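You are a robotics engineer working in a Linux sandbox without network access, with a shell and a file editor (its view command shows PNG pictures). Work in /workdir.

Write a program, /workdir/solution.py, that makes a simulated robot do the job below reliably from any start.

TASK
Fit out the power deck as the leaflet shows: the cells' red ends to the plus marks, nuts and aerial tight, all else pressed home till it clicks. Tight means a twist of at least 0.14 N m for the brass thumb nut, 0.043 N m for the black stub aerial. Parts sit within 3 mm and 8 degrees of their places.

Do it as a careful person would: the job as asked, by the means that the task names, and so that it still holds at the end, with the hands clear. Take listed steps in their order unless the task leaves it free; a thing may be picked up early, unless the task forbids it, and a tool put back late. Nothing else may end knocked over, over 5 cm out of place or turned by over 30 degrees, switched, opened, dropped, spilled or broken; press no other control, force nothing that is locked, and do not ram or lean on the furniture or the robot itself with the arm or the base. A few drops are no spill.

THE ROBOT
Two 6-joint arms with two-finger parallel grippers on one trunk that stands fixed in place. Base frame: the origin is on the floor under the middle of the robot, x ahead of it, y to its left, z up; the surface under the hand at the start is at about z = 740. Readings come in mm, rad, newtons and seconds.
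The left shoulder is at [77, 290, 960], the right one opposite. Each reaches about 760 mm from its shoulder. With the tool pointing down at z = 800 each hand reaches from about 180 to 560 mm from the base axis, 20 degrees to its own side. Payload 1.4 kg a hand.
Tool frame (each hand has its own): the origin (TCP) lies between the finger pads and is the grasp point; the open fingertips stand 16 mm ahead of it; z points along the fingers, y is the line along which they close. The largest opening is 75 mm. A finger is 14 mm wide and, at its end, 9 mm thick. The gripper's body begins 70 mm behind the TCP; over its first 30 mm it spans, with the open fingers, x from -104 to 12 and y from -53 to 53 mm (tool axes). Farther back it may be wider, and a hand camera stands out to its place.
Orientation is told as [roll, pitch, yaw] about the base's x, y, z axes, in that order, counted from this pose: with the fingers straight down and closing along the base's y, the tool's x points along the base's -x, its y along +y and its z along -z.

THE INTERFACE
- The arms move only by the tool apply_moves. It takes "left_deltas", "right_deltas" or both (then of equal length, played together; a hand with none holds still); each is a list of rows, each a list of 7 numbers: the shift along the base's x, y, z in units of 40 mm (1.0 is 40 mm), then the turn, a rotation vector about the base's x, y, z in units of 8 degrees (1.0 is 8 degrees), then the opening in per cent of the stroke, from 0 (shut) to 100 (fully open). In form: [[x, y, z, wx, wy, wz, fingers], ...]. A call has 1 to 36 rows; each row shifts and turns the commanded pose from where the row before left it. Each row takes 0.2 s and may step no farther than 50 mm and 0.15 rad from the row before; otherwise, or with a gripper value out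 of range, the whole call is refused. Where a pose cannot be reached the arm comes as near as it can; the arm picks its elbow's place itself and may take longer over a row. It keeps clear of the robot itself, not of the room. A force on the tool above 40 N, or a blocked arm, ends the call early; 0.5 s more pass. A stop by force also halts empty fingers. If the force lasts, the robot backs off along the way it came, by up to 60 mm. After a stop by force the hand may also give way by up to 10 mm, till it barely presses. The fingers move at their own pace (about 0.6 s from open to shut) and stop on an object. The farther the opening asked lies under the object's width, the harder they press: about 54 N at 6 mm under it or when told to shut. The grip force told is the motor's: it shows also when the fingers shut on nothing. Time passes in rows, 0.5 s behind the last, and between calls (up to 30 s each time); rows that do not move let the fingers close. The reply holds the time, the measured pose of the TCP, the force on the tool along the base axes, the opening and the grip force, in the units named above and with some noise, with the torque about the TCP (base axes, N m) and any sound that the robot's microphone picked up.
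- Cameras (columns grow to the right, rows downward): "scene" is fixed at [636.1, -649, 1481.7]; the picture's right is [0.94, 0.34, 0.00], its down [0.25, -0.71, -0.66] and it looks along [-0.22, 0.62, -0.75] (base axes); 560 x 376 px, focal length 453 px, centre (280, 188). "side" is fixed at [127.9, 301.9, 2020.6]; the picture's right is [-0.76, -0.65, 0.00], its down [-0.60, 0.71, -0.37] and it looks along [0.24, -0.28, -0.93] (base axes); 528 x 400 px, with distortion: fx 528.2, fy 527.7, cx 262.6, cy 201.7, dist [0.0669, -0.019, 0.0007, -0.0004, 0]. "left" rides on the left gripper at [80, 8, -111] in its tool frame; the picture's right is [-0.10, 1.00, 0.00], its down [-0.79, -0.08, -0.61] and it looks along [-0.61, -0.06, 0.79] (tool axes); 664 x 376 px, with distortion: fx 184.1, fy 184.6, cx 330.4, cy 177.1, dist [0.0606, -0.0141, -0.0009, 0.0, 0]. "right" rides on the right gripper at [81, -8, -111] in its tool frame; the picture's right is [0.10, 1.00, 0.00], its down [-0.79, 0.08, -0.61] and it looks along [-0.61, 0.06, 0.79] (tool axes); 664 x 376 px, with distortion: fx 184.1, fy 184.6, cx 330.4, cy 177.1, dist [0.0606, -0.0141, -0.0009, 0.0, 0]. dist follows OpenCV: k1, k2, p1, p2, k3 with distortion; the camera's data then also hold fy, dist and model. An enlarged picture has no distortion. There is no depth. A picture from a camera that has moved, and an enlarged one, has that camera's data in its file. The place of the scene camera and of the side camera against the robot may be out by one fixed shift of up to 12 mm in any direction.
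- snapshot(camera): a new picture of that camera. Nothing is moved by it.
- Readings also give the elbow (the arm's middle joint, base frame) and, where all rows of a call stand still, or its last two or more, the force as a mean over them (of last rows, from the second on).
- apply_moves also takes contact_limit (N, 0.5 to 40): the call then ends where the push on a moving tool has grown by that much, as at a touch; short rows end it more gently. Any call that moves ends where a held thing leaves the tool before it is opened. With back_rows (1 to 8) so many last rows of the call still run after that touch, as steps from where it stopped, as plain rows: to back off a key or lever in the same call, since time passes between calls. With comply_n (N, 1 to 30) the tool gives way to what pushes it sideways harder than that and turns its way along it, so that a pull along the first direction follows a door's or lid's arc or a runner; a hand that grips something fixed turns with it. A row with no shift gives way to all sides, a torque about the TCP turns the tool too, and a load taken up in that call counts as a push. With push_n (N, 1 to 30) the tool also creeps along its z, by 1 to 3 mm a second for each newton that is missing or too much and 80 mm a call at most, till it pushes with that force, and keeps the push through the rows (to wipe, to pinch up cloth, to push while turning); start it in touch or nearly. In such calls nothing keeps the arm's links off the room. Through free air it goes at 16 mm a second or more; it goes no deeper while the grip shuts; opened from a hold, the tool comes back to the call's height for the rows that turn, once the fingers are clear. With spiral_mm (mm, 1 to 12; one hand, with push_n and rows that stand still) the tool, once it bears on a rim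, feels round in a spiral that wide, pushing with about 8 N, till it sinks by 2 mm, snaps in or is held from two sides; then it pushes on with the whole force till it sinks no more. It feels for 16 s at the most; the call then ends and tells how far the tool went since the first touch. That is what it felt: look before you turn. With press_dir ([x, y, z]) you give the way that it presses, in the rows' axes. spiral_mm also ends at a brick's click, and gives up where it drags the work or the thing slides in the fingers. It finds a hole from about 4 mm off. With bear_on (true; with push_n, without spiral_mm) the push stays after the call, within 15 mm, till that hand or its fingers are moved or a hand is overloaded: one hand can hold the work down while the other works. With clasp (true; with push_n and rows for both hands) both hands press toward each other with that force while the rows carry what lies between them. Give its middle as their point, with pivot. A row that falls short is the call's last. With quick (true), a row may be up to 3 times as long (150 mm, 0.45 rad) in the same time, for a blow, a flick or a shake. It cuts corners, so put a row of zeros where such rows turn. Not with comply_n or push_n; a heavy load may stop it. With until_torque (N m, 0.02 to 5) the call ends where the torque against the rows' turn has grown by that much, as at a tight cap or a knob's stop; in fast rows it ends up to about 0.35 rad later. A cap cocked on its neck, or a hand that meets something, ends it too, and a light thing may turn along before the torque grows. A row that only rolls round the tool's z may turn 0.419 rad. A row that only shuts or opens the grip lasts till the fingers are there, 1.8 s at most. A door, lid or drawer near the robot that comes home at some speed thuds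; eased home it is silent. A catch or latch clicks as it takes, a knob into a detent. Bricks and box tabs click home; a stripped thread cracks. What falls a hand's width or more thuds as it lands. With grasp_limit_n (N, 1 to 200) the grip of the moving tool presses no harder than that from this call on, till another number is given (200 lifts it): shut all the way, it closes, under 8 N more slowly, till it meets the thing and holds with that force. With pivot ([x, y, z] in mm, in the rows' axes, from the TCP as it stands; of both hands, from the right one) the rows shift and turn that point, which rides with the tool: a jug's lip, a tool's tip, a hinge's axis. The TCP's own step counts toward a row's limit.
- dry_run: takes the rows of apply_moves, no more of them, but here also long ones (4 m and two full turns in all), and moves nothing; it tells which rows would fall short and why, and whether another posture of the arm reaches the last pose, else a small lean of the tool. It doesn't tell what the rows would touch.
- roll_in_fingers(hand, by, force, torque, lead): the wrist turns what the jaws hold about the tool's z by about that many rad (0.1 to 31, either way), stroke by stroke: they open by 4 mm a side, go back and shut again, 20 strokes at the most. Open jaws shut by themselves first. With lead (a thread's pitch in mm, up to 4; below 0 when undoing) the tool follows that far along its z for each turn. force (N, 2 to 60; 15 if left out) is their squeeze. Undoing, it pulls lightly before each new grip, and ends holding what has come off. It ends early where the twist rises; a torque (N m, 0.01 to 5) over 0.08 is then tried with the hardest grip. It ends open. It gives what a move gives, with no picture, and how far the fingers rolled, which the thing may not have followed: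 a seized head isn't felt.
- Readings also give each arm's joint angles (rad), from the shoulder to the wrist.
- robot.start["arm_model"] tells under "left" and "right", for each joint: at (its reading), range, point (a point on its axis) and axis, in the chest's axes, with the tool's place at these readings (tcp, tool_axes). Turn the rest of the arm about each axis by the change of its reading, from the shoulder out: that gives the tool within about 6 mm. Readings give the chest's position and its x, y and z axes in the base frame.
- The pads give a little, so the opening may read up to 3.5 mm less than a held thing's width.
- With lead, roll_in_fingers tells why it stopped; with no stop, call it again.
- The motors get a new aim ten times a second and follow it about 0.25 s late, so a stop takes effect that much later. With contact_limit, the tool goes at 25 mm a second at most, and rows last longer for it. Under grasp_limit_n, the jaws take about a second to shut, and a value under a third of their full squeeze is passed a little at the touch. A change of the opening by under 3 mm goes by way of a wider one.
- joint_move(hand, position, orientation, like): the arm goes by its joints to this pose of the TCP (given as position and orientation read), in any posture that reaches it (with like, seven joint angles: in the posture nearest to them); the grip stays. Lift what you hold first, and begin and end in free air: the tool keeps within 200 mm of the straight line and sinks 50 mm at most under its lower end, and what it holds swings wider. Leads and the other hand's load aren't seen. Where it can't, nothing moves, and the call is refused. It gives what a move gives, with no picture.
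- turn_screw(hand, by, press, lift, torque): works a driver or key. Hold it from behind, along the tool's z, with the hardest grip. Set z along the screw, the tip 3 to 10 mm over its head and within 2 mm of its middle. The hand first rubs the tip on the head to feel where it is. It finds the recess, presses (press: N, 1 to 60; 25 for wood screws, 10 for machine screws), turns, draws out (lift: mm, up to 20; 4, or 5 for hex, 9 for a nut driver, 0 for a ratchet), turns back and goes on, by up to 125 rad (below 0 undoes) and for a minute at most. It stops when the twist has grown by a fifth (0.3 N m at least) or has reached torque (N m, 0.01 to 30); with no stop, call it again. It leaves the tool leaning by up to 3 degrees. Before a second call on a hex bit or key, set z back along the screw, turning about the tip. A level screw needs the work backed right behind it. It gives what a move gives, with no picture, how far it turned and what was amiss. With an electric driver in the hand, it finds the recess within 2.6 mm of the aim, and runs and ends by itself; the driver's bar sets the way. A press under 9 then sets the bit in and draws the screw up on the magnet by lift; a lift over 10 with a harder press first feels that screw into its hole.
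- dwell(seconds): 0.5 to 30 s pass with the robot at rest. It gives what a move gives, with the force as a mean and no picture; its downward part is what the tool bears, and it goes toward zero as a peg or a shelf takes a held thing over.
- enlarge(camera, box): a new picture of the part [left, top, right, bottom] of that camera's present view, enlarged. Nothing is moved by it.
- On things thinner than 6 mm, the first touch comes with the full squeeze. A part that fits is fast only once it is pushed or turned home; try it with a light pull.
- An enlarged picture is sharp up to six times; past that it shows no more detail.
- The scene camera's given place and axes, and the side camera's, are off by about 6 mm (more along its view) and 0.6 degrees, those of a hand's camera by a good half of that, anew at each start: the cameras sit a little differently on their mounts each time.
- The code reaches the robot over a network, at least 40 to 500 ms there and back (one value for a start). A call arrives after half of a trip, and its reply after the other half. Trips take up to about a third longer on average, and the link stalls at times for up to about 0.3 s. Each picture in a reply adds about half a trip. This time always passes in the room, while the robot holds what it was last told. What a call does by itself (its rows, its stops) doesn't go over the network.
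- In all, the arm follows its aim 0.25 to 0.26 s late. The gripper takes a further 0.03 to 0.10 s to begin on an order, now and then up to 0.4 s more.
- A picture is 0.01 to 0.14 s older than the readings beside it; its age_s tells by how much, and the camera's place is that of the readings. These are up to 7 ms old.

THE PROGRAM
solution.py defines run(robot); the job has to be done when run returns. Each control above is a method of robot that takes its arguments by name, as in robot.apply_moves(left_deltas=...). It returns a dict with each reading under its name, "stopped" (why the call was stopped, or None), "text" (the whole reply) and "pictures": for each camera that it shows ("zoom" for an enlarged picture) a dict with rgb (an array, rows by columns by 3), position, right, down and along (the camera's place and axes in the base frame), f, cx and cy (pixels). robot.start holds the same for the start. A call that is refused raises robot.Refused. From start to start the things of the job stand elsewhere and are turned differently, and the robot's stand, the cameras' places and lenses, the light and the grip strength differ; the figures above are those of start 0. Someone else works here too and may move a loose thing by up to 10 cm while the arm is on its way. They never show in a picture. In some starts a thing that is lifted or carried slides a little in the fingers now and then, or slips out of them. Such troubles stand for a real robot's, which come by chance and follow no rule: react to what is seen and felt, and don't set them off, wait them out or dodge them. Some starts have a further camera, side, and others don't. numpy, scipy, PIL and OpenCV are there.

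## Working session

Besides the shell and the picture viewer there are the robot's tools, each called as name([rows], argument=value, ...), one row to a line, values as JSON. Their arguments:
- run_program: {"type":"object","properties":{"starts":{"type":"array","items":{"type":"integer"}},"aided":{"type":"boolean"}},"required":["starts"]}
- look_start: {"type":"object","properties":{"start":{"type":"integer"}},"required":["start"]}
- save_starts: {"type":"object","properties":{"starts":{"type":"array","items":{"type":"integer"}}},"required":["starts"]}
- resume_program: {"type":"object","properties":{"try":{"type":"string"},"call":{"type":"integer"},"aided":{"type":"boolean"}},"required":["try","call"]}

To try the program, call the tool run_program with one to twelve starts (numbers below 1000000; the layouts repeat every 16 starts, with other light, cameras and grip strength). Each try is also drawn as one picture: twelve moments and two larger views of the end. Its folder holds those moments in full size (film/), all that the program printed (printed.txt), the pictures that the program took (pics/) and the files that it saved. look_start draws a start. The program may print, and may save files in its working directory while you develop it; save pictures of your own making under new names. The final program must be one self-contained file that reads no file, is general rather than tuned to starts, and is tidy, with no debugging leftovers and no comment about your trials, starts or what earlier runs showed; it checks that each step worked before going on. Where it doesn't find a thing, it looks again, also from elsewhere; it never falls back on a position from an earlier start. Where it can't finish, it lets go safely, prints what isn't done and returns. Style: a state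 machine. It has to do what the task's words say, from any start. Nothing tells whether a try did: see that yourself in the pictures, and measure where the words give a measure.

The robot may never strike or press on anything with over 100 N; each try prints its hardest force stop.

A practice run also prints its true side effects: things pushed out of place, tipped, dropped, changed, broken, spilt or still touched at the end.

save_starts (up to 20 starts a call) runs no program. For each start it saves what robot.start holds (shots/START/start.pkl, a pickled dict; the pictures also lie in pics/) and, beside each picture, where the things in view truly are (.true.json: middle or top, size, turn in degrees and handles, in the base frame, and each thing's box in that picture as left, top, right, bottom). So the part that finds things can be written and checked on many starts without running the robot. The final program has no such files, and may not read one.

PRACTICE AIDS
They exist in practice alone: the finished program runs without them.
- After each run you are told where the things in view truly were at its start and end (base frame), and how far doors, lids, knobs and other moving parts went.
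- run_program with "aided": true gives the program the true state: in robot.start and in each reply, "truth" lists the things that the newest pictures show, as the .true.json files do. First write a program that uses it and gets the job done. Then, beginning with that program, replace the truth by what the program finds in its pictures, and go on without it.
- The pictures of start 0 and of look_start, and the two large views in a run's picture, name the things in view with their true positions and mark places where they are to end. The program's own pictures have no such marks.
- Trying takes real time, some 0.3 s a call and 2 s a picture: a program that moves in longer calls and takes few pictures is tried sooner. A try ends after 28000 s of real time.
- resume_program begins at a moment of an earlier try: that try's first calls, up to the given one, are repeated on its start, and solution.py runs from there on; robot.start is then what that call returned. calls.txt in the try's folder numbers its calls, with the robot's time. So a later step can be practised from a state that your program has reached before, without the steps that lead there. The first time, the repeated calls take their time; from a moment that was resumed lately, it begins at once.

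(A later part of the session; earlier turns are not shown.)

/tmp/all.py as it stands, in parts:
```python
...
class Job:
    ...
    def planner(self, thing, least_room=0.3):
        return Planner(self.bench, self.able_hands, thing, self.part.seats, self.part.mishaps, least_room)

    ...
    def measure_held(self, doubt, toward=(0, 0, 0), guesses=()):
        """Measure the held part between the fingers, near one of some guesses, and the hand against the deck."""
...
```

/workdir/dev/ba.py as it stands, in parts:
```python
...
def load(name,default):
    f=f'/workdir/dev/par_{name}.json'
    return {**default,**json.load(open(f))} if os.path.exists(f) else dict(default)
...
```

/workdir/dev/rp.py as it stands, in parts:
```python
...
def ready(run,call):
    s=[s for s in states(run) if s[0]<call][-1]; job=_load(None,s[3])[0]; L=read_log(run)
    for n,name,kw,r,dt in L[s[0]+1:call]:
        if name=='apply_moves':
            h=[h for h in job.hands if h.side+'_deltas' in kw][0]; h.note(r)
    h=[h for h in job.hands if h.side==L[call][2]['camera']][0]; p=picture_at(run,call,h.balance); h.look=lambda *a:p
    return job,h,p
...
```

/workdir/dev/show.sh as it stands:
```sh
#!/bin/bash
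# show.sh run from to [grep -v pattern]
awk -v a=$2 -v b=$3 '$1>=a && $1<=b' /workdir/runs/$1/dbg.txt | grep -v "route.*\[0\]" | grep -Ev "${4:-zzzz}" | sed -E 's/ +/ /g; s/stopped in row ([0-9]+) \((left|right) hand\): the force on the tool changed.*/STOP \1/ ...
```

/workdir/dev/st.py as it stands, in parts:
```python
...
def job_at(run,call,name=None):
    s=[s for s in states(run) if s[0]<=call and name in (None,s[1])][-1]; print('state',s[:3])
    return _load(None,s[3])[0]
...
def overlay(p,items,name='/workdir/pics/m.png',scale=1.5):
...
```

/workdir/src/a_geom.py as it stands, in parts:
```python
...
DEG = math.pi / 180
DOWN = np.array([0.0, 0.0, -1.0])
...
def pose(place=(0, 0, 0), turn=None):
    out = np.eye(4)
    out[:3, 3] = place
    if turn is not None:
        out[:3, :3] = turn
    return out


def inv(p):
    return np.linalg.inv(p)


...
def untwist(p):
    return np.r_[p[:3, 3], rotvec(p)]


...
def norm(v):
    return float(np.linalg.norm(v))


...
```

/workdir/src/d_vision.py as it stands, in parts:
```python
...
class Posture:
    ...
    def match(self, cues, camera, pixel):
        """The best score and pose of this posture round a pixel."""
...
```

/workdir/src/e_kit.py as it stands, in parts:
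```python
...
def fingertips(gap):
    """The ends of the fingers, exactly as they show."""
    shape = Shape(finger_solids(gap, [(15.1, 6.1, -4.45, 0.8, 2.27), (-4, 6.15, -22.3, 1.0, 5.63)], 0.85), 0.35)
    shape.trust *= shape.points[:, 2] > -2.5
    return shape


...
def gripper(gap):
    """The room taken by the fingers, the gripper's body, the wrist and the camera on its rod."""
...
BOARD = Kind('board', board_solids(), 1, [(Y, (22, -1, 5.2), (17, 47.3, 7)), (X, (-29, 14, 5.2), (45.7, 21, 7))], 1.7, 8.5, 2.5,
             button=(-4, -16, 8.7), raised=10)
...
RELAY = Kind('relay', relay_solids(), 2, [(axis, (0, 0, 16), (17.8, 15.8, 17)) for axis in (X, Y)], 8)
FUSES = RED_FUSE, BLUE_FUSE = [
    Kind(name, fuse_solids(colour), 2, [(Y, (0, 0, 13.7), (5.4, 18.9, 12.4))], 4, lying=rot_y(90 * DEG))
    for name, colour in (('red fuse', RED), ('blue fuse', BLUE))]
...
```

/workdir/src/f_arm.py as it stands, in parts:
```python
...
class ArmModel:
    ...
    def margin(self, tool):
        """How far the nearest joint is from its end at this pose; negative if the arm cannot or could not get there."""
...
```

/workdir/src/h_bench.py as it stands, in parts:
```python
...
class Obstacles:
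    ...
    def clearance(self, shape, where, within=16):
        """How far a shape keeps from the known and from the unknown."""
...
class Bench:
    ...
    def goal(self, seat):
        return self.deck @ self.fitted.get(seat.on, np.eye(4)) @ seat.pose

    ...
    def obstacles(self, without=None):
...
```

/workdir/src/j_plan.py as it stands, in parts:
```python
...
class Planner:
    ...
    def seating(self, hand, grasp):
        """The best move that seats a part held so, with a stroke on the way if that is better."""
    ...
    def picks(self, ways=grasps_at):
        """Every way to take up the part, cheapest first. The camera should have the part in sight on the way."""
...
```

```bash
cd /workdir && cat src/d_vision.py
```

```text
# ---------------------------------------------------------------------------
# Vision: fitting shapes to the edges in a picture
# ---------------------------------------------------------------------------

class Picture:
    """An undistorted picture and its pinhole camera."""

    def __init__(self, data, balance=1.0):
        self.rgb = np.ascontiguousarray(data['rgb'] * balance, np.float32)
        self.f, self.centre = float(data['f']), np.array([data['cx'], data['cy']], float) - 0.5
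        axes = Rotation.from_matrix(np.array([data['right'], data['down'], data['along']]).T).as_matrix()
        self.told = pose(data['position'], axes)
        self.size = np.array(self.rgb.shape[1::-1])
        self.soft = cv2.GaussianBlur(self.rgb, (0, 0), 0.7)

    def pixels(self, points):
        """Where points given in the camera's frame show."""
        return points[..., :2] / np.maximum(points[..., 2:], 1.0) * self.f + self.centre

    def rays(self, pixels):
        pixels = np.asarray(pixels, float)
        return np.concatenate([(pixels - self.centre) / self.f, np.ones(pixels.shape[:-1] + (1,))], -1)

    def contains(self, pixels, border=0):
        return ((pixels >= border) & (pixels <= self.size - 1 - border)).all(-1)

    def painted(self, things):
        """The colour of what these (shape, pose, margin) show at each pixel, or -1; higher solids hide lower ones."""
        colours = np.full(self.size[::-1], -1, np.int8)
        for shape, where, margin in things:
            for solid in sorted(shape.solids, key=lambda solid: solid.rings[..., 2].max()):
                seen = apply(where, solid.rings.reshape(-1, 3))
                if seen[:, 2].max() > 20:
                    hull = cv2.convexHull(np.clip(np.round(self.pixels(seen)), -2e4, 2e4).astype(np.int32))
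                    rim = max(1, round(2 * (margin + solid.rounding) * self.f / seen[:, 2].max()))
                    cv2.fillConvexPoly(colours, hull, solid.colour)
                    cv2.polylines(colours, [hull], True, solid.colour, rim)
        return colours

    def covered(self, things):
        return self.painted(things) >= 0

    def sample(self, pixels):
        grid = np.ascontiguousarray(pixels, np.float32)
        return cv2.remap(self.soft, grid, None, cv2.INTER_LINEAR, borderMode=cv2.BORDER_REPLICATE)


class Outline:
    """The edge points of a shape that show in a picture; `blockers` are (shape, pose, margin) in the camera's frame."""

    def __init__(self, picture, shape, where, blockers=(), most=900, border=3):
        eye = inv(where)[:3, 3]
        points, outward, weight, is_outline = shape.edges_from(eye)
        seen = apply(where, points)
        end_on = np.abs((shape.tangents * (points - eye)).sum(1)) > 0.97 * np.linalg.norm(points - eye, axis=1)
        index = np.flatnonzero((weight > 0) & ~end_on & (seen[:, 2] > 20) & picture.contains(picture.pixels(seen), border))
        if len(index) > 2 * most:
            index = index[np.linspace(0, len(index) - 1, 2 * most).astype(int)]
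        index = index[~shape.hides(points[index], eye)]
        for other, place, margin in blockers:
            into = inv(place)
            index = index[~other.hides(apply(into, seen[index]), into[:3, 3], margin)]
        self.picture, self.index = picture, index
        self.points, self.outward, self.tangents = points[index], outward[index], shape.tangents[index]
        self.weight, self.is_outline = weight[index], is_outline[index]

    def __len__(self):
        return len(self.index)

    def project(self, where):
        """The points in the camera's frame, their pixels and the edges' outward normals in the picture."""
        seen = apply(where, self.points)
        pixels = self.picture.pixels(seen)
        along = self.picture.pixels(seen + 0.1 * self.tangents @ where[:3, :3].T) - pixels
        normals = np.c_[along[:, 1], -along[:, 0]] / np.linalg.norm(along, axis=1, keepdims=True)
        across = self.picture.pixels(seen + 0.1 * self.outward @ where[:3, :3].T) - pixels
        return seen, pixels, normals * np.where((normals * across).sum(1) < 0, -1, 1)[:, None]


def edge_candidates(picture, pixels, normals, reach, keep=3):
    """The strongest colour steps across each edge point: their offsets in pixels and their strengths."""
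    steps = np.arange(-reach - 2, reach + 3)
    line = pixels[:, None] + steps[:, None] * normals[:, None]
    along = np.c_[-normals[:, 1], normals[:, 0]][:, None]
    profile = sum(picture.sample(line + k * along) for k in (-2, 0, 2)) / 3
    slope = np.linalg.norm(profile[:, 2:] - profile[:, :-2], axis=2) / 2
    before, here, after = slope[:, :-2], slope[:, 1:-1], slope[:, 2:]
    peaks = np.where((here >= before) & (here > after), here, 0)
    best = np.argsort(-peaks, axis=1)[:, :keep]
    before, here, after, strength = (np.take_along_axis(a, best, 1) for a in (before, here, after, peaks))
    return best - reach + np.clip((after - before) / np.maximum(2 * (2 * here - before - after), 1e-6), -0.5, 0.5), strength


def edge_jacobian(picture, seen, normals, pivot):
    """How the edge points move along their normals as the shape shifts and turns about `pivot`."""
    depth = seen[:, 2:]
    shift = picture.f / depth * np.c_[normals, -(normals * seen[:, :2]).sum(1, keepdims=True) / depth]
    return np.c_[shift, np.cross(seen - pivot, shift)]


def spread(axes, shift, turn):
    """Information matrix of a pose known to within `shift` mm and `turn` degrees along the given axes."""
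    both = np.kron(np.eye(2), axes[:3, :3])
    return both @ np.diag(1 / np.r_[np.ones(3) * shift, np.ones(3) * turn * DEG] ** 2) @ both.T


class Fit:
    """A shape's pose in the camera's frame, drawn from `guess` to the picture's edges and held by a prior."""

    def __init__(self, picture, shape, guess, prior, information, blockers=(), reaches=(8, 4, 3), most=900):
        self.pose, self.score, self.support, self.count, self.evidence = guess, 0.0, 0.0, 0, np.zeros((6, 6))
        for reach in reaches:
            self.outline = outline = Outline(picture, shape, self.pose, blockers, most)
            if len(outline) < 12:
                return
            _, pixels, normals = outline.project(self.pose)
            offsets, strength = edge_candidates(picture, pixels, normals, reach)
            targets = (pixels * normals).sum(1, keepdims=True) + offsets
            sure = strength ** 2 / (strength ** 2 + 5.0 ** 2)
            sure *= np.sqrt(strength / np.maximum(strength.max(1, keepdims=True), 1e-6))
            for width in np.geomspace(reach * 0.6, max(0.9, reach * 0.2), 5):
                seen = apply(self.pose, outline.points)
                errors = targets - (picture.pixels(seen) * normals).sum(1, keepdims=True)
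                belief = sure / (1 + (errors / width) ** 2) ** 2
                pick = belief.argmax(1)[:, None]
                error, belief = np.take_along_axis(errors, pick, 1)[:, 0], np.take_along_axis(belief, pick, 1)[:, 0]
                jacobian = edge_jacobian(picture, seen, normals, self.pose[:3, 3])
                noise = 0.6 ** 2 + (0.22 * picture.f / seen[:, 2]) ** 2
                weights = belief * outline.weight / noise
                # Glare and blur make a whole outline swell or shrink, which must not be taken for nearness.
                swell = weights * outline.is_outline
                weighted = jacobian.T * weights - np.outer(swell @ jacobian, swell) / (swell.sum() + 5 / noise.mean())
                self.evidence = weighted @ jacobian
                pull = weighted @ error + information @ difference(self.pose, prior)
                self.pose = moved(self.pose, np.linalg.solve(self.evidence + information, pull))
        self.error, self.belief, self.count = error, belief, len(outline)
        matched = (np.abs(errors) < 1.5) & (strength > 3.0)
        self.score = float(np.average(matched.any(1), weights=outline.weight))
        self.support = outline.weight.sum() * (self.score - 0.4)

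    def doubt(self, shift, turn):
        """The covariance of what the picture alone says, with so much added for errors common to all its edges."""
        lever = motion_at(-self.pose[:3, :3] @ self.outline.points.mean(0))
        common = lever @ np.linalg.inv(spread(np.eye(4), shift, turn)) @ lever.T
        return np.linalg.inv(self.evidence + spread(np.eye(4), 100, 60)) + common


def colour_bins(rgb):
    return np.clip(rgb, 0, 255).astype(int) // 8 @ [1024, 32, 1]


def colour_density(rgb, blur):
    counts = np.bincount(colour_bins(rgb).ravel(), minlength=32 ** 3).reshape(32, 32, 32)
    return ndimage.gaussian_filter(counts / counts.sum(), blur).ravel().astype(np.float32)


def appearances(colour, metal, glare=0.2, glare_level=50):
    """How likely a surface is to show in each colour, given shade, a share of glare and the camera's cast."""
    chance, n = np.random.default_rng(0), 40000
    shade = np.exp(chance.normal(-0.2, 0.65, (n, 1)) if metal else chance.normal(0, 0.42, (n, 1)))
    sheen = chance.exponential(np.where(chance.random((n, 1)) < (0.5 if metal else glare), glare_level, 4))
    return colour_density((np.array(colour) * shade + sheen) * chance.normal(1, 0.07, (n, 3)), 0.8)


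APPEARANCES = np.array([appearances(colour, k in (BRASS, STEEL)) for k, colour in enumerate(PALETTE)])
POSSIBLE = (APPEARANCES > 2e-5) | (np.array([appearances(colour, False, 1.0, 90) for colour in PALETTE]) > 1e-5)


def disc(radius):
    return cv2.getStructuringElement(cv2.MORPH_ELLIPSE, (2 * round(radius) + 1,) * 2)


def grown(mask, radius):
    return cv2.dilate(mask.astype(np.uint8), disc(radius)) > 0


def patches(mask, area):
    """Those patches of a mask that are larger than an area; one cut by the picture's border may be smaller."""
    _, labels, sizes, _ = cv2.connectedComponentsWithStats(mask.astype(np.uint8), connectivity=4)
    limits = np.full(len(sizes), area)
    limits[np.r_[labels[[0, -1]].ravel(), labels[:, [0, -1]].ravel()]] = min(area, 2500)
    return mask & (sizes[:, cv2.CC_STAT_AREA] > limits)[labels]


def strange(picture, shape, where):
    """A mask of the patches where a shape should show, but something of another colour does."""
    painted, scale = picture.painted([(shape, where, 0)]), picture.f / norm(where[:3, 3])
    odd, bins = painted >= 0, colour_bins(picture.soft)
    for colour in np.unique(painted[odd]):
        odd &= ~(grown(painted == colour, 1.5 * scale) & POSSIBLE[colour][bins])
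    return grown(cv2.erode(odd.astype(np.uint8), disc(2 * scale)), 6 * scale)


class Cues:
    """Maps of a shrunken picture: where it shows an edge of each direction, and each colour of the kit."""

    DIRECTIONS = 12

    def __init__(self, picture, shrink, reach, hidden=False):
        self.picture, self.shrink, self.reach = picture, shrink, reach
        small = cv2.resize(picture.rgb, None, fx=1 / shrink, fy=1 / shrink, interpolation=cv2.INTER_AREA)
        free = cv2.resize(np.zeros(picture.size[::-1], np.uint8) | hidden, small.shape[1::-1]) == 0
        self.common = colour_density(small[free], 1.0) * 0.5 + 1e-5
        colours = self.likeness(np.arange(len(PALETTE))[:, None, None], small)
        small = cv2.GaussianBlur(small, (0, 0), 0.7)
        gx, gy = (cv2.Sobel(small, cv2.CV_32F, *order, scale=1 / 8) for order in ((1, 0), (0, 1)))
        xx, xy, yy = (gx * gx).sum(2), (gx * gy).sum(2), (gy * gy).sum(2)
        edges = []
        for angle in np.arange(self.DIRECTIONS) * math.pi / self.DIRECTIONS:
            c, s = math.cos(angle), math.sin(angle)
            across = np.maximum(c * c * xx + 2 * c * s * xy + s * s * yy, 0)
            edges.append((across / (xx + yy + 1e-3)) ** 4 * np.sqrt(across / (across + 12.0 ** 2)))
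        maps = np.where(free, np.concatenate([edges, colours]), np.float32(0.12))
        maps = np.pad(maps, [(0, 0), *[(2 * reach + 1,) * 2] * 2], constant_values=0.12)
        self.windows = np.lib.stride_tricks.sliding_window_view(maps, (2 * reach + 1,) * 2, axis=(1, 2))

    def likeness(self, colours, rgb):
        """How much more these pixels look like the given colours of the kit than like the picture at large."""
        likely = APPEARANCES[colours, colour_bins(rgb)]
        return likely / (likely + self.common[colour_bins(rgb)])

    def gather(self, pixels, channels):
        spots = np.round((pixels + 0.5) / self.shrink - 0.5).astype(int) + self.reach + 1
        spots = np.clip(spots, 0, np.array(self.windows.shape[2:0:-1]) - 1)
        return self.windows[channels, spots[..., 1], spots[..., 0]]

    def edge_match(self, pixels, normals):
        """For each shift within reach, the mean response at these edge points."""
        ways = np.round(np.arctan2(normals[..., 1], normals[..., 0]) / math.pi * self.DIRECTIONS).astype(int)
        return self.gather(pixels, ways % self.DIRECTIONS).mean(-3)

    def colour_match(self, pixels, colours):
        return self.gather(pixels, self.DIRECTIONS + colours).mean(-3)


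def by_weight(weights, count):
    """Indices spread evenly over the weights."""
    return np.searchsorted(np.cumsum(weights), (np.arange(count) + 0.5) / count * weights.sum())


def swung(picture, where, shift):
    """The pose turned about the camera so that the picture's middle shifts by so many pixels."""
    a, b = unit(picture.rays(picture.size / 2)), unit(picture.rays(picture.size / 2 + shift))
    return pose(turn=rot(np.cross(a, b))) @ where


def search(picture, shape, guesses, radius, blockers=(), keep=3, shrink=2):
    """The best matches of a shape's edges within `radius` pixels of the guessed poses, best first."""
    cues, found = Cues(picture, shrink, int(radius / shrink)), []
    for guess in guesses:
        outline = Outline(picture, shape, guess, blockers, most=200)
        if len(outline) < 12:
            continue
        _, pixels, normals = outline.project(guess)
        chosen = by_weight(outline.weight, 150)
        scores = cues.edge_match(pixels[chosen], normals[chosen])
        for _ in range(2):
            _, score, _, at = cv2.minMaxLoc(scores)
            found.append((score, swung(picture, guess, (np.array(at) - cues.reach) * shrink)))
            cv2.circle(scores, at, 4, 0, -1)
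    found.sort(key=lambda item: -item[0])
    return [where for _, where in found[:keep]]


def locate(picture, shape, guess, covariance, blockers=(), good=0.75):
    """Fit a shape whose pose in the camera's frame is known to within a covariance, searching till the fit is good."""
    outline, information = Outline(picture, shape, guess, blockers, most=200), np.linalg.inv(covariance)
    doubt, chance, fits = 0.0, np.random.default_rng(0), []
    if len(outline) >= 12:
        seen, _, normals = outline.project(guess)
        jacobian = edge_jacobian(picture, seen, normals, guess[:3, 3])
        doubt = math.sqrt(np.percentile((jacobian @ covariance * jacobian).sum(1), 80))
    if doubt <= 3:
        return Fit(picture, shape, guess, guess, information, blockers, (8, 5, 3))
    best, middle = None, outline.points.mean(0)
    for scale in (1.3, 0.7, 2.0, 0.7):
        about = best.pose if scale < 1 else guess
        starts = [about]
        for change in chance.multivariate_normal(np.zeros(6), scale ** 2 * covariance, 40 if doubt > 9 else 12):
            other = moved(about, change)
            starts.append(swung(picture, other, picture.pixels(apply(about, middle)) - picture.pixels(apply(other, middle))))
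        starts = search(picture, shape, starts, min(2.7 * scale * doubt, 150), blockers, keep=4, shrink=3 if doubt > 9 else 2)
        fits += [Fit(picture, shape, start, guess, information, blockers, (14, 9, 6, 4, 3)) for start in starts or [guess]]
        best = max(fits, key=lambda fit: fit.support)
        if best.score > good:
            break
    return best


def white_balance(picture, shape, where):
    """Gains that take the camera's colour cast off the cream parts of a shape."""
    surface, solids = shape.surface_from(inv(where)[:3, 3], 400)
    pixels = picture.pixels(apply(where, surface))
    rgb = picture.sample(pixels[None])[0][picture.contains(pixels) & (shape.colours[solids] == CREAM)]
    rgb = rgb[(rgb.max(1) < 245) & (rgb.min(1) > 110)]
    if len(rgb) < 15:
        return np.ones(3)
    gains = np.median(PALETTE[CREAM] / rgb * rgb.mean(1, keepdims=True), axis=0)
    return gains / gains.mean()


class Posture:
    """One way in which a shape can rest on the table, with templates to find it by."""

    def __init__(self, shape, rest, turns):
        self.shape, self.rest, self.turns, self.templates = shape, rest, np.asarray(turns), {}
        self.height = apply(rest, shape.corners)[:, 2].max()

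    def seen_from(self, elevation):
        """Edge points, their tangents, surface points and their colours at each turn, for an eye toward +x."""
        if elevation not in self.templates:
            shape, rows, views = self.shape, [], {}
            for turn in self.turns:
                near = round(turn / 0.26)
                if near not in views:
                    eye = apply(inv(self.rest) @ pose(turn=rot_z(-0.26 * near) @ rot_y(-elevation)), [350, 0, 0])
                    points, _, weight, _ = shape.edges_from(eye)
                    edge = by_weight(weight, 250)
                    edge = edge[~shape.hides(points[edge], eye)]
                    edge = edge[by_weight(np.ones(len(edge)), 56)]
                    surface, solids = shape.surface_from(eye, 40)
                    views[near] = points[edge], points[edge] + 0.1 * shape.tangents[edge], surface, shape.colours[solids]
                where = pose(turn=rot_z(turn)) @ self.rest
                rows.append([*(apply(where, points) for points in views[near][:3]), views[near][3]])
            self.templates[elevation] = [np.array(column) for column in zip(*rows)]
        return self.templates[elevation]

    def match(self, cues, camera, pixel):
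        """The best score and pose of this posture round a pixel."""
        picture = cues.picture
        place = ground(picture, camera, pixel, TABLE_Z + self.height / 2) - [0, 0, self.height / 2]
        eye = unit(camera[:3, 3] - place)
        facing = rot_z(math.atan2(eye[1], eye[0]))
        *points, colours = self.seen_from(round(math.asin(eye[2]) / 0.17) * 0.17)
        edge, ahead, surface = (picture.pixels(apply(inv(camera) @ pose(place, facing), p)) for p in points)
        scores = cues.colour_match(surface, colours)
        if scores.max() < 0.3:
            return 0.0, None
        scores *= cues.edge_match(edge, (ahead - edge)[..., ::-1] * [1, -1])
        turn, row, column = np.unravel_index(scores.argmax(), scores.shape)
        pixel = pixel + (np.array([column, row]) - cues.reach) * cues.shrink
        place = ground(picture, camera, pixel, TABLE_Z + self.height / 2) - [0, 0, self.height / 2]
        return float(scores.max()), pose(place, facing @ rot_z(self.turns[turn])) @ self.rest


def ground(picture, camera, pixels, z=TABLE_Z):
    """Where the rays through pixels come down to a height."""
    rays = picture.rays(pixels) @ camera[:3, :3].T
    return camera[:3, 3] + rays * (z - camera[2, 3]) / np.minimum(rays[..., 2:], -1e-3)
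```

```bash
cd /workdir && grep -n "def overlay" -A14 dev/*.py | head -30; cat > dev/rh.py <<'E'
# replay measure_held: rh.py run:call ... -> pics/m.png (predicted | after)
exec(open('/workdir/dev/rp.py').read().split("if __name__")[0]); ims=[]
for a in sys.argv[1:]:
    run,call=a.split(':'); job,h,p=ready(run,int(call)); load=h.held; print('--',a,load.kind.name,untwist(load.pose))
    before=load.pose.copy(); job.measure_held(2,8*DOWN)
    for w in (before,load.pose): ims.append(overlay(p,[(load.kind.shape,inv(h.model.mount)@w),(fingertips(h.gap),inv(h.model.mount))],None,1)[:,130:-130])
cv2.imwrite('/workdir/pics/m.png',np.vstack([np.hstack((ims+[ims[0]*0]*3)[i:i+4]) for i in range(0,len(ims),4)])[:,:,::-1])
E
OPENBLAS_NUM_THREADS=1 python3 dev/rh.py 026_start761:681 026_start761:683 026_start676:744 026_start676:880 026_start608:698 026_start608:752 2>&1 | tail -30; dev/show.sh 026_start676 0 12 route; grep -h "errors" runs/026_start676/dbg.txt runs/026_start761/dbg.txt
```

```text
dev/st.py:21:def overlay(p,items,name='/workdir/pics/m.png',scale=1.5):
dev/st.py-22-    im=cv2.resize(p.rgb.clip(0,255).astype(np.uint8),None,fx=scale,fy=scale,interpolation=cv2.INTER_CUBIC)
dev/st.py-23-    for k,(shape,where) in enumerate(items):
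dev/st.py-24-        o=Outline(p,shape,where)
dev/st.py-25-        if len(o):
dev/st.py-26-            for x,y in (o.project(where)[1]+.5)*scale: cv2.circle(im,(int(x),int(y)),0,[(255,0,255),(0,255,0),(255,255,0)][k%3],1)
dev/st.py-27-    if name: cv2.imwrite(name,im[:,:,::-1])
dev/st.py-28-    return im
--
dev/v.py:9:def overlay(picture,items,scale=2,blockers=(),crop=None):
dev/v.py-10-    im=cv2.resize(picture.rgb.astype(np.uint8),None,fx=scale,fy=scale,interpolation=cv2.INTER_CUBIC)
dev/v.py-11-    allp=[]
dev/v.py-12-    for k,(shape,where) in enumerate(items):
dev/v.py-13-        o=Outline(picture,shape,where,blockers,most=5000,border=0)
dev/v.py-14-        if not len(o): continue
dev/v.py-15-        _,px,_=o.project(where); allp.append(px)
dev/v.py-16-        for (x,y),ol in zip((px+0.5)*scale-0.5,o.is_outline):
dev/v.py-17-            cv2.circle(im,(int(x*16),int(y*16)),14,[(255,0,255),(0,255,0),(255,255,0)][k%3] if ol else (0,255,255),-1,cv2.LINE_AA,4)
dev/v.py-18-    if crop and allp:
dev/v.py-19-        c=((allp[0].min(0)+allp[0].max(0))/2*scale).astype(int); h=int(crop*scale/2)
dev/v.py-20-        x=int(np.clip(c[0]-h,0,max(0,im.shape[1]-2*h))); y=int(np.clip(c[1]-h,0,max(0,im.shape[0]-2*h))); im=im[y:y+2*h,x:x+2*h]
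dev/v.py-21-    return im
dev/v.py-22-def rectify(picture,where,z,x0,x1,y0,y1,s=5,grid=10):
dev/v.py-23-    xs=np.arange(x0,x1,1/s); ys=np.arange(y1,y0,-1/s); X,Y=np.meshgrid(xs,ys)
-- 026_start761:681 relay [ 0.53  0.   30.7   0.    3.14  0.  ]
held 0.4376672959172075 0.6030927835051546 [ 6.1  -1.3   4.12  0.96  0.   -0.83] 14.7 False
-- 026_start761:683 relay [ 6.64 -1.3  34.82 -0.02 -3.14 -0.03]
held 0.4574112889153191 0.6757164404223226 [ 4.6   0.1   3.37 -0.37 -0.   -0.05] 14.7 False
held 0.4424210265823179 0.762250453720508 [  7.63  -0.18  10.73  -0.11 -10.12  -0.16] 14.7 False
-- 026_start676:744 receiver [ 1.24  0.   25.95  0.    3.14  0.  ]
held 0.2826680877947802 0.5008305647840531 [-0.69  0.89  0.39  0.79 -0.   -2.79] 21.7 False
held 0.25303435740146496 0.4719934102141681 [-0.14  1.16 -1.37  0.64 -1.33 -2.92] 21.7 False
-- 026_start676:880 receiver [ 0.77  0.   26.05  0.    3.14  0.  ]
held 0.2815978305865464 0.5179352580927383 [-0.19  0.68  0.73  1.15 -0.   -2.48] 21.3 False
held 0.28204581442731497 0.5165217391304349 [ 0.2   0.76 -0.44  1.26 -0.82 -2.84] 21.3 False
Traceback (most recent call last):
  File "/workdir/dev/rh.py", line 4, in <module>
    run,call=a.split(':'); job,h,p=ready(run,int(call)); load=h.held; print('--',a,load.kind.name,untwist(load.pose))
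                                   ~~~~~^^^^^^^^^^^^^^^
  File "<string>", line 16, in ready
KeyError: 'camera'
2 deck left 0.54 0.88 1569
4 sight left score 0.99 306 [1.32 0.04 5.18] [0.13 0.18 0.09]
6 sight left score 0.97 308 [-0.02 0.02 -0.21] [0.13 0.08 0.06]
9 sight left score 0.89 1521 [-3.04 -2.4 -4.13] [ 0.31 -0.6 -0.37]
11 sight left score 0.87 1654 [ 3.31 -3.14 1.44] [-0.22 -0.18 -0.16]
21 errors left 108 [0.97 1.01 1.02] [ 20.96 -16.57   0.35  -0.23  -0.9    0.24  -0.11   0.46   0.23   2.24   0.86  -0.33   0.26   1.11   2.26   2.23  -0.12  -0.02   0.01  -0.02  -0.08  -0.01  -1.09   0.33  -5.72  -0.14  -0.1   -0.07]
43 errors right 106 [1.03 1.   0.97] [  3.92 -16.41  -1.44  -0.53  -0.56  -0.03  -0.01  -1.34   0.39  -1.87  -1.63   1.93   1.1   -0.31   2.17   1.87  -0.07   0.     0.08  -0.09  -0.05   0.04   2.98   0.54  -7.28  -0.03  -0.03   0.12]
23 errors left 77 [1.02 0.99 0.98] [-11.72 -24.64   0.23   0.41  -0.94   0.55  -0.24  -0.15  -0.04   0.67   2.43  -0.83   0.54   1.03   2.98   0.7   -0.08  -0.05  -0.02  -0.04  -0.03   0.04   0.69   0.57   0.21   0.14   0.01  -0.22]
45 errors right 111 [0.97 1.   1.03] [  3.15 -20.11   0.75  -0.24  -0.45   1.02   0.45  -0.34   0.65   0.19   0.26  -1.17   0.27   0.31   2.34   1.89  -0.11   0.02   0.03   0.     0.04  -0.03   1.26  -1.04   0.16   0.14   0.07  -0.23]
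```

```bash
cd /workdir && grep -h "held" runs/026_start608/dbg.txt | awk '$1>684 && $1<765'; OPENBLAS_NUM_THREADS=1 python3 dev/rh.py 026_start761:681 026_start761:683 026_start676:744 026_start676:880 026_start608:696 026_start608:749 2>&1 | tail -30
```

```text
697 held 0.7 0.79 [-0.75  0.02  0.03  0.41 -0.    0.09] 14.5 False
699 held 0.73 0.81 [ 0.   -0.07 -0.07  0.23 -0.   -0.13] 14.5 False
728 held 0.76 0.93 [-0.96  0.16  2.41 -0.19 -0.    0.26] 20.6 False
750 held 0.77 0.93 [-1.57 -0.    1.31  0.18 -0.   -0.19] 21.1 False
753 held 0.69 0.89 [-0.18 -0.09  0.4  -0.05 -0.    0.04] 20.9 False
-- 026_start761:681 relay [ 0.53  0.   30.7   0.    3.14  0.  ]
held 0.4376672959172075 0.6030927835051546 [ 6.1  -1.3   4.12  0.96  0.   -0.83] 14.7 False
-- 026_start761:683 relay [ 6.64 -1.3  34.82 -0.02 -3.14 -0.03]
held 0.4574112889153191 0.6757164404223226 [ 4.6   0.1   3.37 -0.37 -0.   -0.05] 14.7 False
held 0.4424210265823179 0.762250453720508 [  7.63  -0.18  10.73  -0.11 -10.12  -0.16] 14.7 False
-- 026_start676:744 receiver [ 1.24  0.   25.95  0.    3.14  0.  ]
held 0.2826680877947802 0.5008305647840531 [-0.69  0.89  0.39  0.79 -0.   -2.79] 21.7 False
held 0.25303435740146496 0.4719934102141681 [-0.14  1.16 -1.37  0.64 -1.33 -2.92] 21.7 False
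-- 026_start676:880 receiver [ 0.77  0.   26.05  0.    3.14  0.  ]
held 0.2815978305865464 0.5179352580927383 [-0.19  0.68  0.73  1.15 -0.   -2.48] 21.3 False
held 0.28204581442731497 0.5165217391304349 [ 0.2   0.76 -0.44  1.26 -0.82 -2.84] 21.3 False
Traceback (most recent call last):
  File "/workdir/dev/rh.py", line 4, in <module>
    run,call=a.split(':'); job,h,p=ready(run,int(call)); load=h.held; print('--',a,load.kind.name,untwist(load.pose))
                                   ~~~~~^^^^^^^^^^^^^^^
  File "<string>", line 16, in ready
KeyError: 'camera'
```

```bash
cd /workdir && OPENBLAS_NUM_THREADS=1 python3 dev/rh.py 026_start761:681 026_start761:683 026_start676:744 026_start676:880 026_start608:697 026_start608:750 2>&1 | tail -4
```

```text
-- 026_start608:697 relay [ 4.7   0.   31.97 -0.   -3.01 -0.  ]
held 0.7038378702951341 0.791252485089463 [-0.75  0.02  0.03  0.41 -0.    0.09] 14.5 False
-- 026_start608:750 receiver [ 2.07  0.   22.53 -0.   -3.01 -0.  ]
held 0.7700102907080464 0.9313632030505243 [-1.57 -0.    1.31  0.18 -0.   -0.19] 21.1 False
```

View /workdir/pics/m.png

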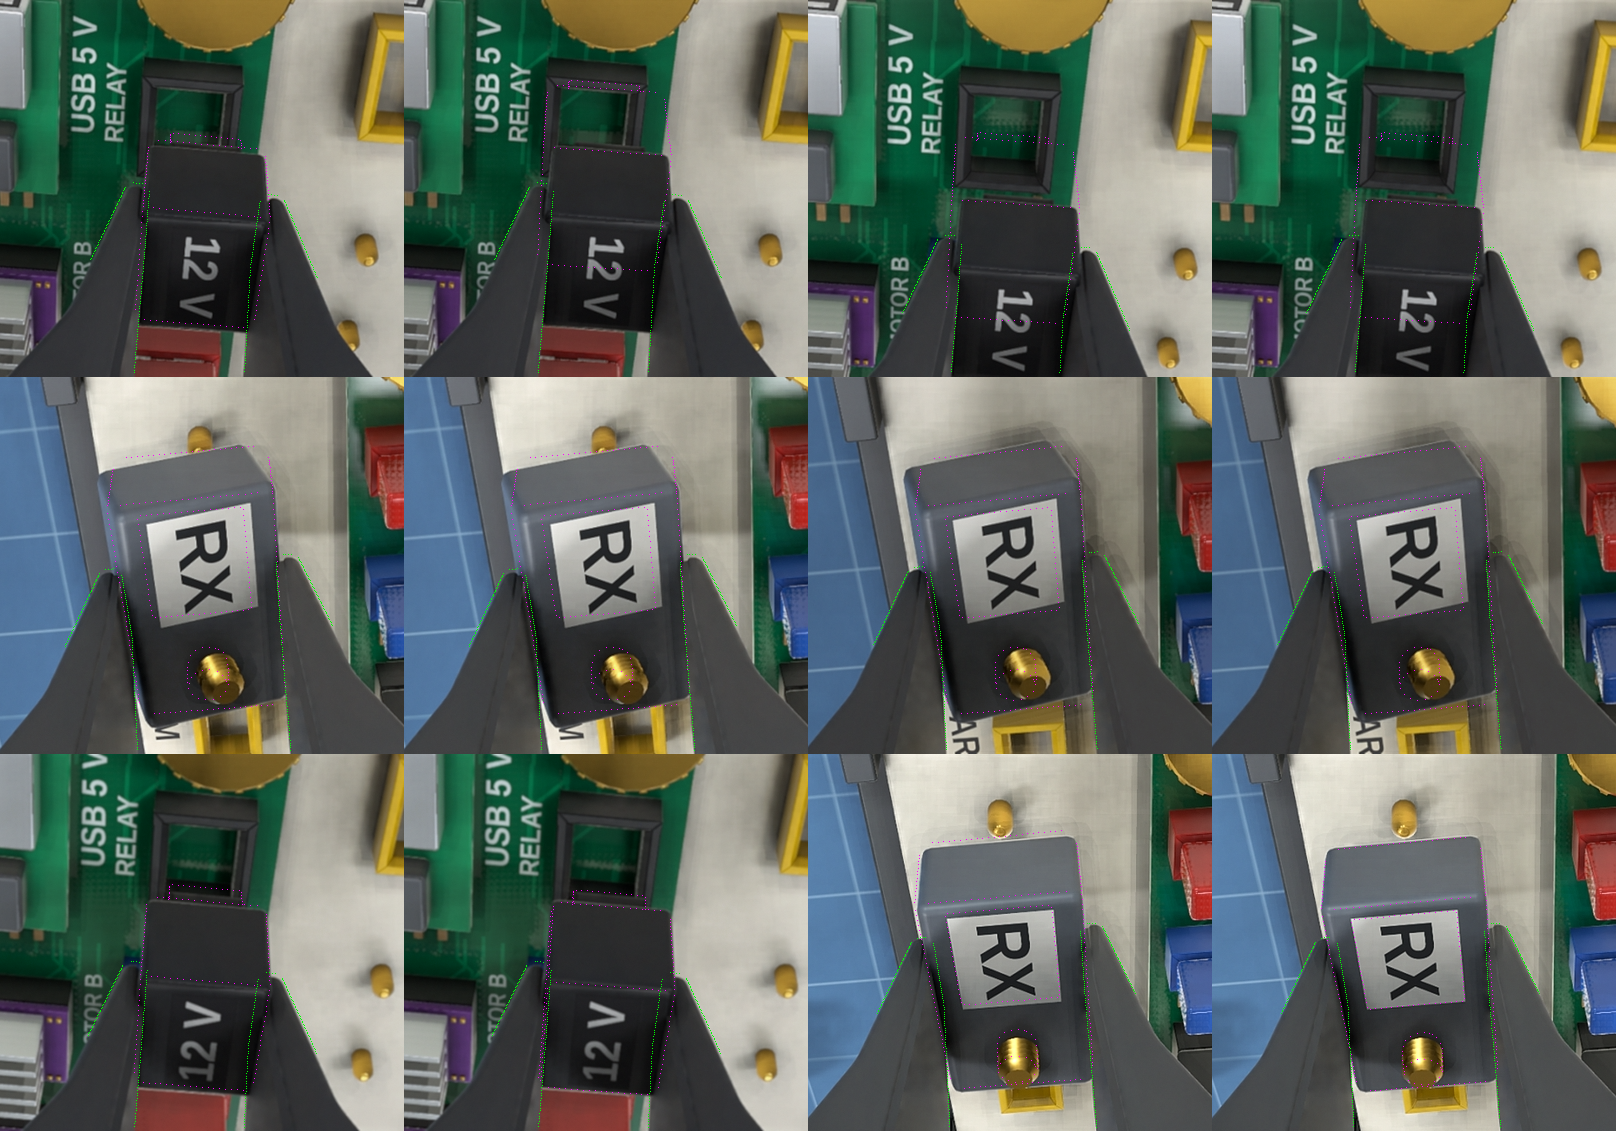

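```bash
cd /workdir && cat > /tmp/q.py <<'E'
exec(open('/workdir/dev/st.py').read())
for run,call in (('026_start676',732),('026_start676',865),('026_start659',785),('026_start608',737)):
    job=job_at(run,call,'plan'); b=job.bench
    print({s.kind.name:untwist(w)[[0,1,2]].round(1).tolist() for s,w in b.fitted.items() if s.kind in (BOARD,*FUSES,RELAY)})
    pl=job.planner(job.thing,0.3); rows=[]
    for p in pl.picks():
        e=pl.seating(p.hand,p.grasp)
        if e.cost<math.inf:
            t=e.goal@p.grasp.held; op=round(p.grasp.width+5)
            rows.append((p.cost+e.cost,p.cost,p.grasp.cost,e.cost,p.hand.side,p.grasp.width,p.grasp.tilt/DEG,untwist(inv(p.grasp.tool))[:3],p.hand.model.margin(t),pl.obstacles.clearance(gripper(op),t,12)))
    for r in sorted(rows,key=lambda r:r[0])[:5]: print('  ',*[round(x,2) if isinstance(x,float) else x for x in r])
    print(' finishing',pl.finishing)
E
OPENBLAS_NUM_THREADS=1 python3 /tmp/q.py
```

```text
state (732, 'plan', 'receiver')
{'board': [46.1, 18.2, 8.0], 'blue fuse': [42.1, 2.2, 9.7], 'red fuse': [20.1, 2.3, 9.7], 'relay': [68.1, 1.1, 9.7]}
   9.37 6.89 6.15 2.48 left 21.8 0.0 [-0.   -2.2  25.71] 0.73 [ 0.36 12.  ]
 finishing 8.635898543218866
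state (865, 'plan', 'receiver')
{'board': [46.1, 18.2, 8.0], 'blue fuse': [42.1, 2.2, 9.7], 'red fuse': [20.1, 2.3, 9.7], 'relay': [68.1, 1.1, 9.7]}
   10.75 6.15 6.15 4.6 left 21.8 0.0 [-0.   -2.2  25.71] 0.73 [ 0.36 12.  ]
   10.75 6.15 6.15 4.6 left 21.8 0.0 [-0.    2.2  25.71] 0.73 [ 0.36 12.  ]
 finishing 8.635898543218866
state (785, 'plan', 'receiver')
{'board': [46.0, 18.5, 8.0], 'blue fuse': [42.0, 2.6, 9.7], 'red fuse': [20.0, 2.6, 9.7], 'relay': [68.0, 1.5, 9.7]}
   2.11 0.37 0.32 1.7444739 left 35.7 15.0 [-3.7   0.   22.21] 0.04 [ 4.4  11.17]
   2.61 0.87 0.82 1.7444739 left 35.7 15.0 [-3.7   0.   22.21] 0.04 [ 4.4  11.17]
   5.27 3.52 3.47 1.7533885 left 35.7 15.0 [-5.2  -1.14 25.13] 0.04 [ 4.89 12.  ]
   5.28 3.52 3.47 1.7533885 left 35.7 15.0 [-5.2   1.14 25.13] 0.04 [ 4.89 12.  ]
   5.53 3.77 3.72 1.7575296 left 35.7 15.0 [-5.2  -1.14 24.63] 0.04 [ 4.89 12.  ]
 finishing 2.061509718362617
state (737, 'plan', 'receiver')
{'board': [46.9, 18.8, 8.0], 'blue fuse': [42.7, 2.9, 9.7], 'red fuse': [20.7, 3.1, 9.7], 'relay': [68.7, 1.5, 9.7]}
   2.4 0.08 0.08 2.32 left 21.8 7.5 [ 1.11  0.   22.43] 0.34 [ 0.55 12.  ]
   2.75 0.12 0.12 2.63 left 21.8 15.0 [ 3.7   0.   22.21] 0.6 [ 0.52 12.  ]
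   2.9 0.58 0.58 2.32 left 21.8 7.5 [ 1.11  0.   22.43] 0.34 [ 0.55 12.  ]
   3.21 0.16 0.16 3.04 left 21.8 22.5 [ 4.75  0.   22.35] 0.88 [ 0.55 12.  ]
   3.25 0.62 0.62 2.63 left 21.8 15.0 [ 3.7   0.   22.21] 0.6 [ 0.52 12.  ]
 finishing 2.4024038029646624
```

```bash
cd /workdir && cat > /tmp/s.py <<'E'
import re,glob,collections,numpy as np
S=collections.defaultdict(list)
for f in sorted(glob.glob('/workdir/runs/02[456]_*/dbg.txt')):
    kind=None; by=collections.OrderedDict()
    for l in open(f):
        if m:=re.match(r'\d+ plan (.*?) (left|right) tilt',l): kind=m[1]
        if m:=re.match(r'(\d+) held ([\d.]+) ([\d.]+) \[(.*?)\]',l): by.setdefault((int(m[1]),kind),[]).append((float(m[2]),float(m[3]),np.array(m[4].split(),float)))
    for (n,k),v in by.items(): S[k].append((f.split('/')[-2][:3]+f.split('/')[-2][9:],n,v))
for k,v in S.items():
    a=np.array([x[2][-1][0] for x in v]); s=np.array([x[2][-1][1] for x in v])
    print(k,len(v),'agree pct 5/20/50/80',np.percentile(a,[5,20,50,80]).round(2),'score',np.percentile(s,[5,20,50,80]).round(2),'rejected',(a<=.4).sum(),'2nd',sum(len(x[2])>1 for x in v))
    print('   big:',[(x[0],x[1],x[2][-1][0],x[2][-1][2][[0,2,4]].round().astype(int).tolist()) for x in v if x[2][-1][0]>.4 and np.linalg.norm(x[2][-1][2][:3])>4.5 and 'fuse' not in k][:14])
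    print('   rej:',collections.Counter(x[0] for x in v if x[2][-1][0]<=.4))
E
python3 /tmp/s.py
```

```text
board 82 agree pct 5/20/50/80 [0.53 0.61 0.65 0.69] score [0.88 0.9  0.91 0.93] rejected 0 2nd 0
   big: []
   rej: Counter()
thumb nut 277 agree pct 5/20/50/80 [0.5  0.54 0.59 0.66] score [0.78 0.82 0.86 0.89] rejected 0 2nd 0
   big: []
   rej: Counter()
cell 193 agree pct 5/20/50/80 [0.48 0.54 0.64 0.73] score [0.87 0.9  0.93 0.95] rejected 5 2nd 4
   big: []
   rej: Counter({'024273': 2, '025484': 1, '026676': 1, '026796': 1})
clamp 157 agree pct 5/20/50/80 [0.65 0.74 0.86 0.94] score [0.91 0.98 1.   1.  ] rejected 4 2nd 4
   big: [('026642', 425, 0.97, [5, -3, 1])]
   rej: Counter({'024319': 1, '024354': 1, '025447': 1, '026642': 1})
charger 133 agree pct 5/20/50/80 [0.33 0.44 0.69 0.83] score [0.6  0.64 0.84 0.94] rejected 16 2nd 33
   big: [('024319', 502, 0.61, [14, 10, 61]), ('024319', 506, 0.47, [17, 4, 60]), ('024319', 511, 0.43, [2, 15, 34]), ('024319', 526, 0.46, [11, 20, 58]), ('024319', 558, 0.51, [12, 18, 58]), ('024319', 634, 0.44, [7, 7, 30]), ('024319', 649, 0.42, [8, 5, 29]), ('024319', 664, 0.41, [7, 8, 26]), ('024319', 667, 0.51, [5, 15, 32]), ('024319', 673, 0.48, [8, 4, 29]), ('024319', 679, 0.43, [6, 12, 30]), ('024319', 688, 0.43, [11, 5, 30]), ('024319', 692, 0.48, [6, 10, 23]), ('024319', 696, 0.51, [7, 8, 23])]
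   rej: Counter({'024319': 16})
driver 173 agree pct 5/20/50/80 [0.58 0.66 0.73 0.77] score [0.73 0.8  0.83 0.86] rejected 1 2nd 1
   big: []
   rej: Counter({'024320': 1})
blue fuse 186 agree pct 5/20/50/80 [0.55 0.64 0.75 0.87] score [0.81 0.9  0.95 0.98] rejected 2 2nd 5
   big: []
   rej: Counter({'024295': 1, '025484': 1})
red fuse 185 agree pct 5/20/50/80 [0.49 0.58 0.77 0.87] score [0.82 0.9  0.94 0.98] rejected 4 2nd 4
   big: []
   rej: Counter({'024364': 1, '025412': 1, '025492': 1, '026796': 1})
relay 97 agree pct 5/20/50/80 [0.64 0.72 0.8  0.88] score [0.76 0.8  0.86 0.92] rejected 0 2nd 3
   big: [('026761', 681, 0.44, [6, 4, 0]), ('026761', 683, 0.44, [8, 11, -10]), ('026761', 686, 0.47, [1, 5, -9]), ('026761', 818, 0.68, [4, 10, 40])]
   rej: Counter()
receiver 144 agree pct 5/20/50/80 [0.27 0.31 0.59 0.69] score [0.49 0.53 0.84 0.9 ] rejected 55 2nd 55
   big: []
   rej: Counter({'026676': 55})
arming link 90 agree pct 5/20/50/80 [0.39 0.43 0.5  0.56] score [0.69 0.74 0.76 0.81] rejected 8 2nd 9
   big: [('025412', 1172, 0.55, [-3, 4, 0])]
   rej: Counter({'025447': 3, '024283': 1, '025389': 1, '025410': 1, '026608': 1, '026778': 1})
aerial 272 agree pct 5/20/50/80 [0.65 0.69 0.75 0.79] score [0.75 0.79 0.83 0.86] rejected 0 2nd 0
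   big: []
   rej: Counter()
```

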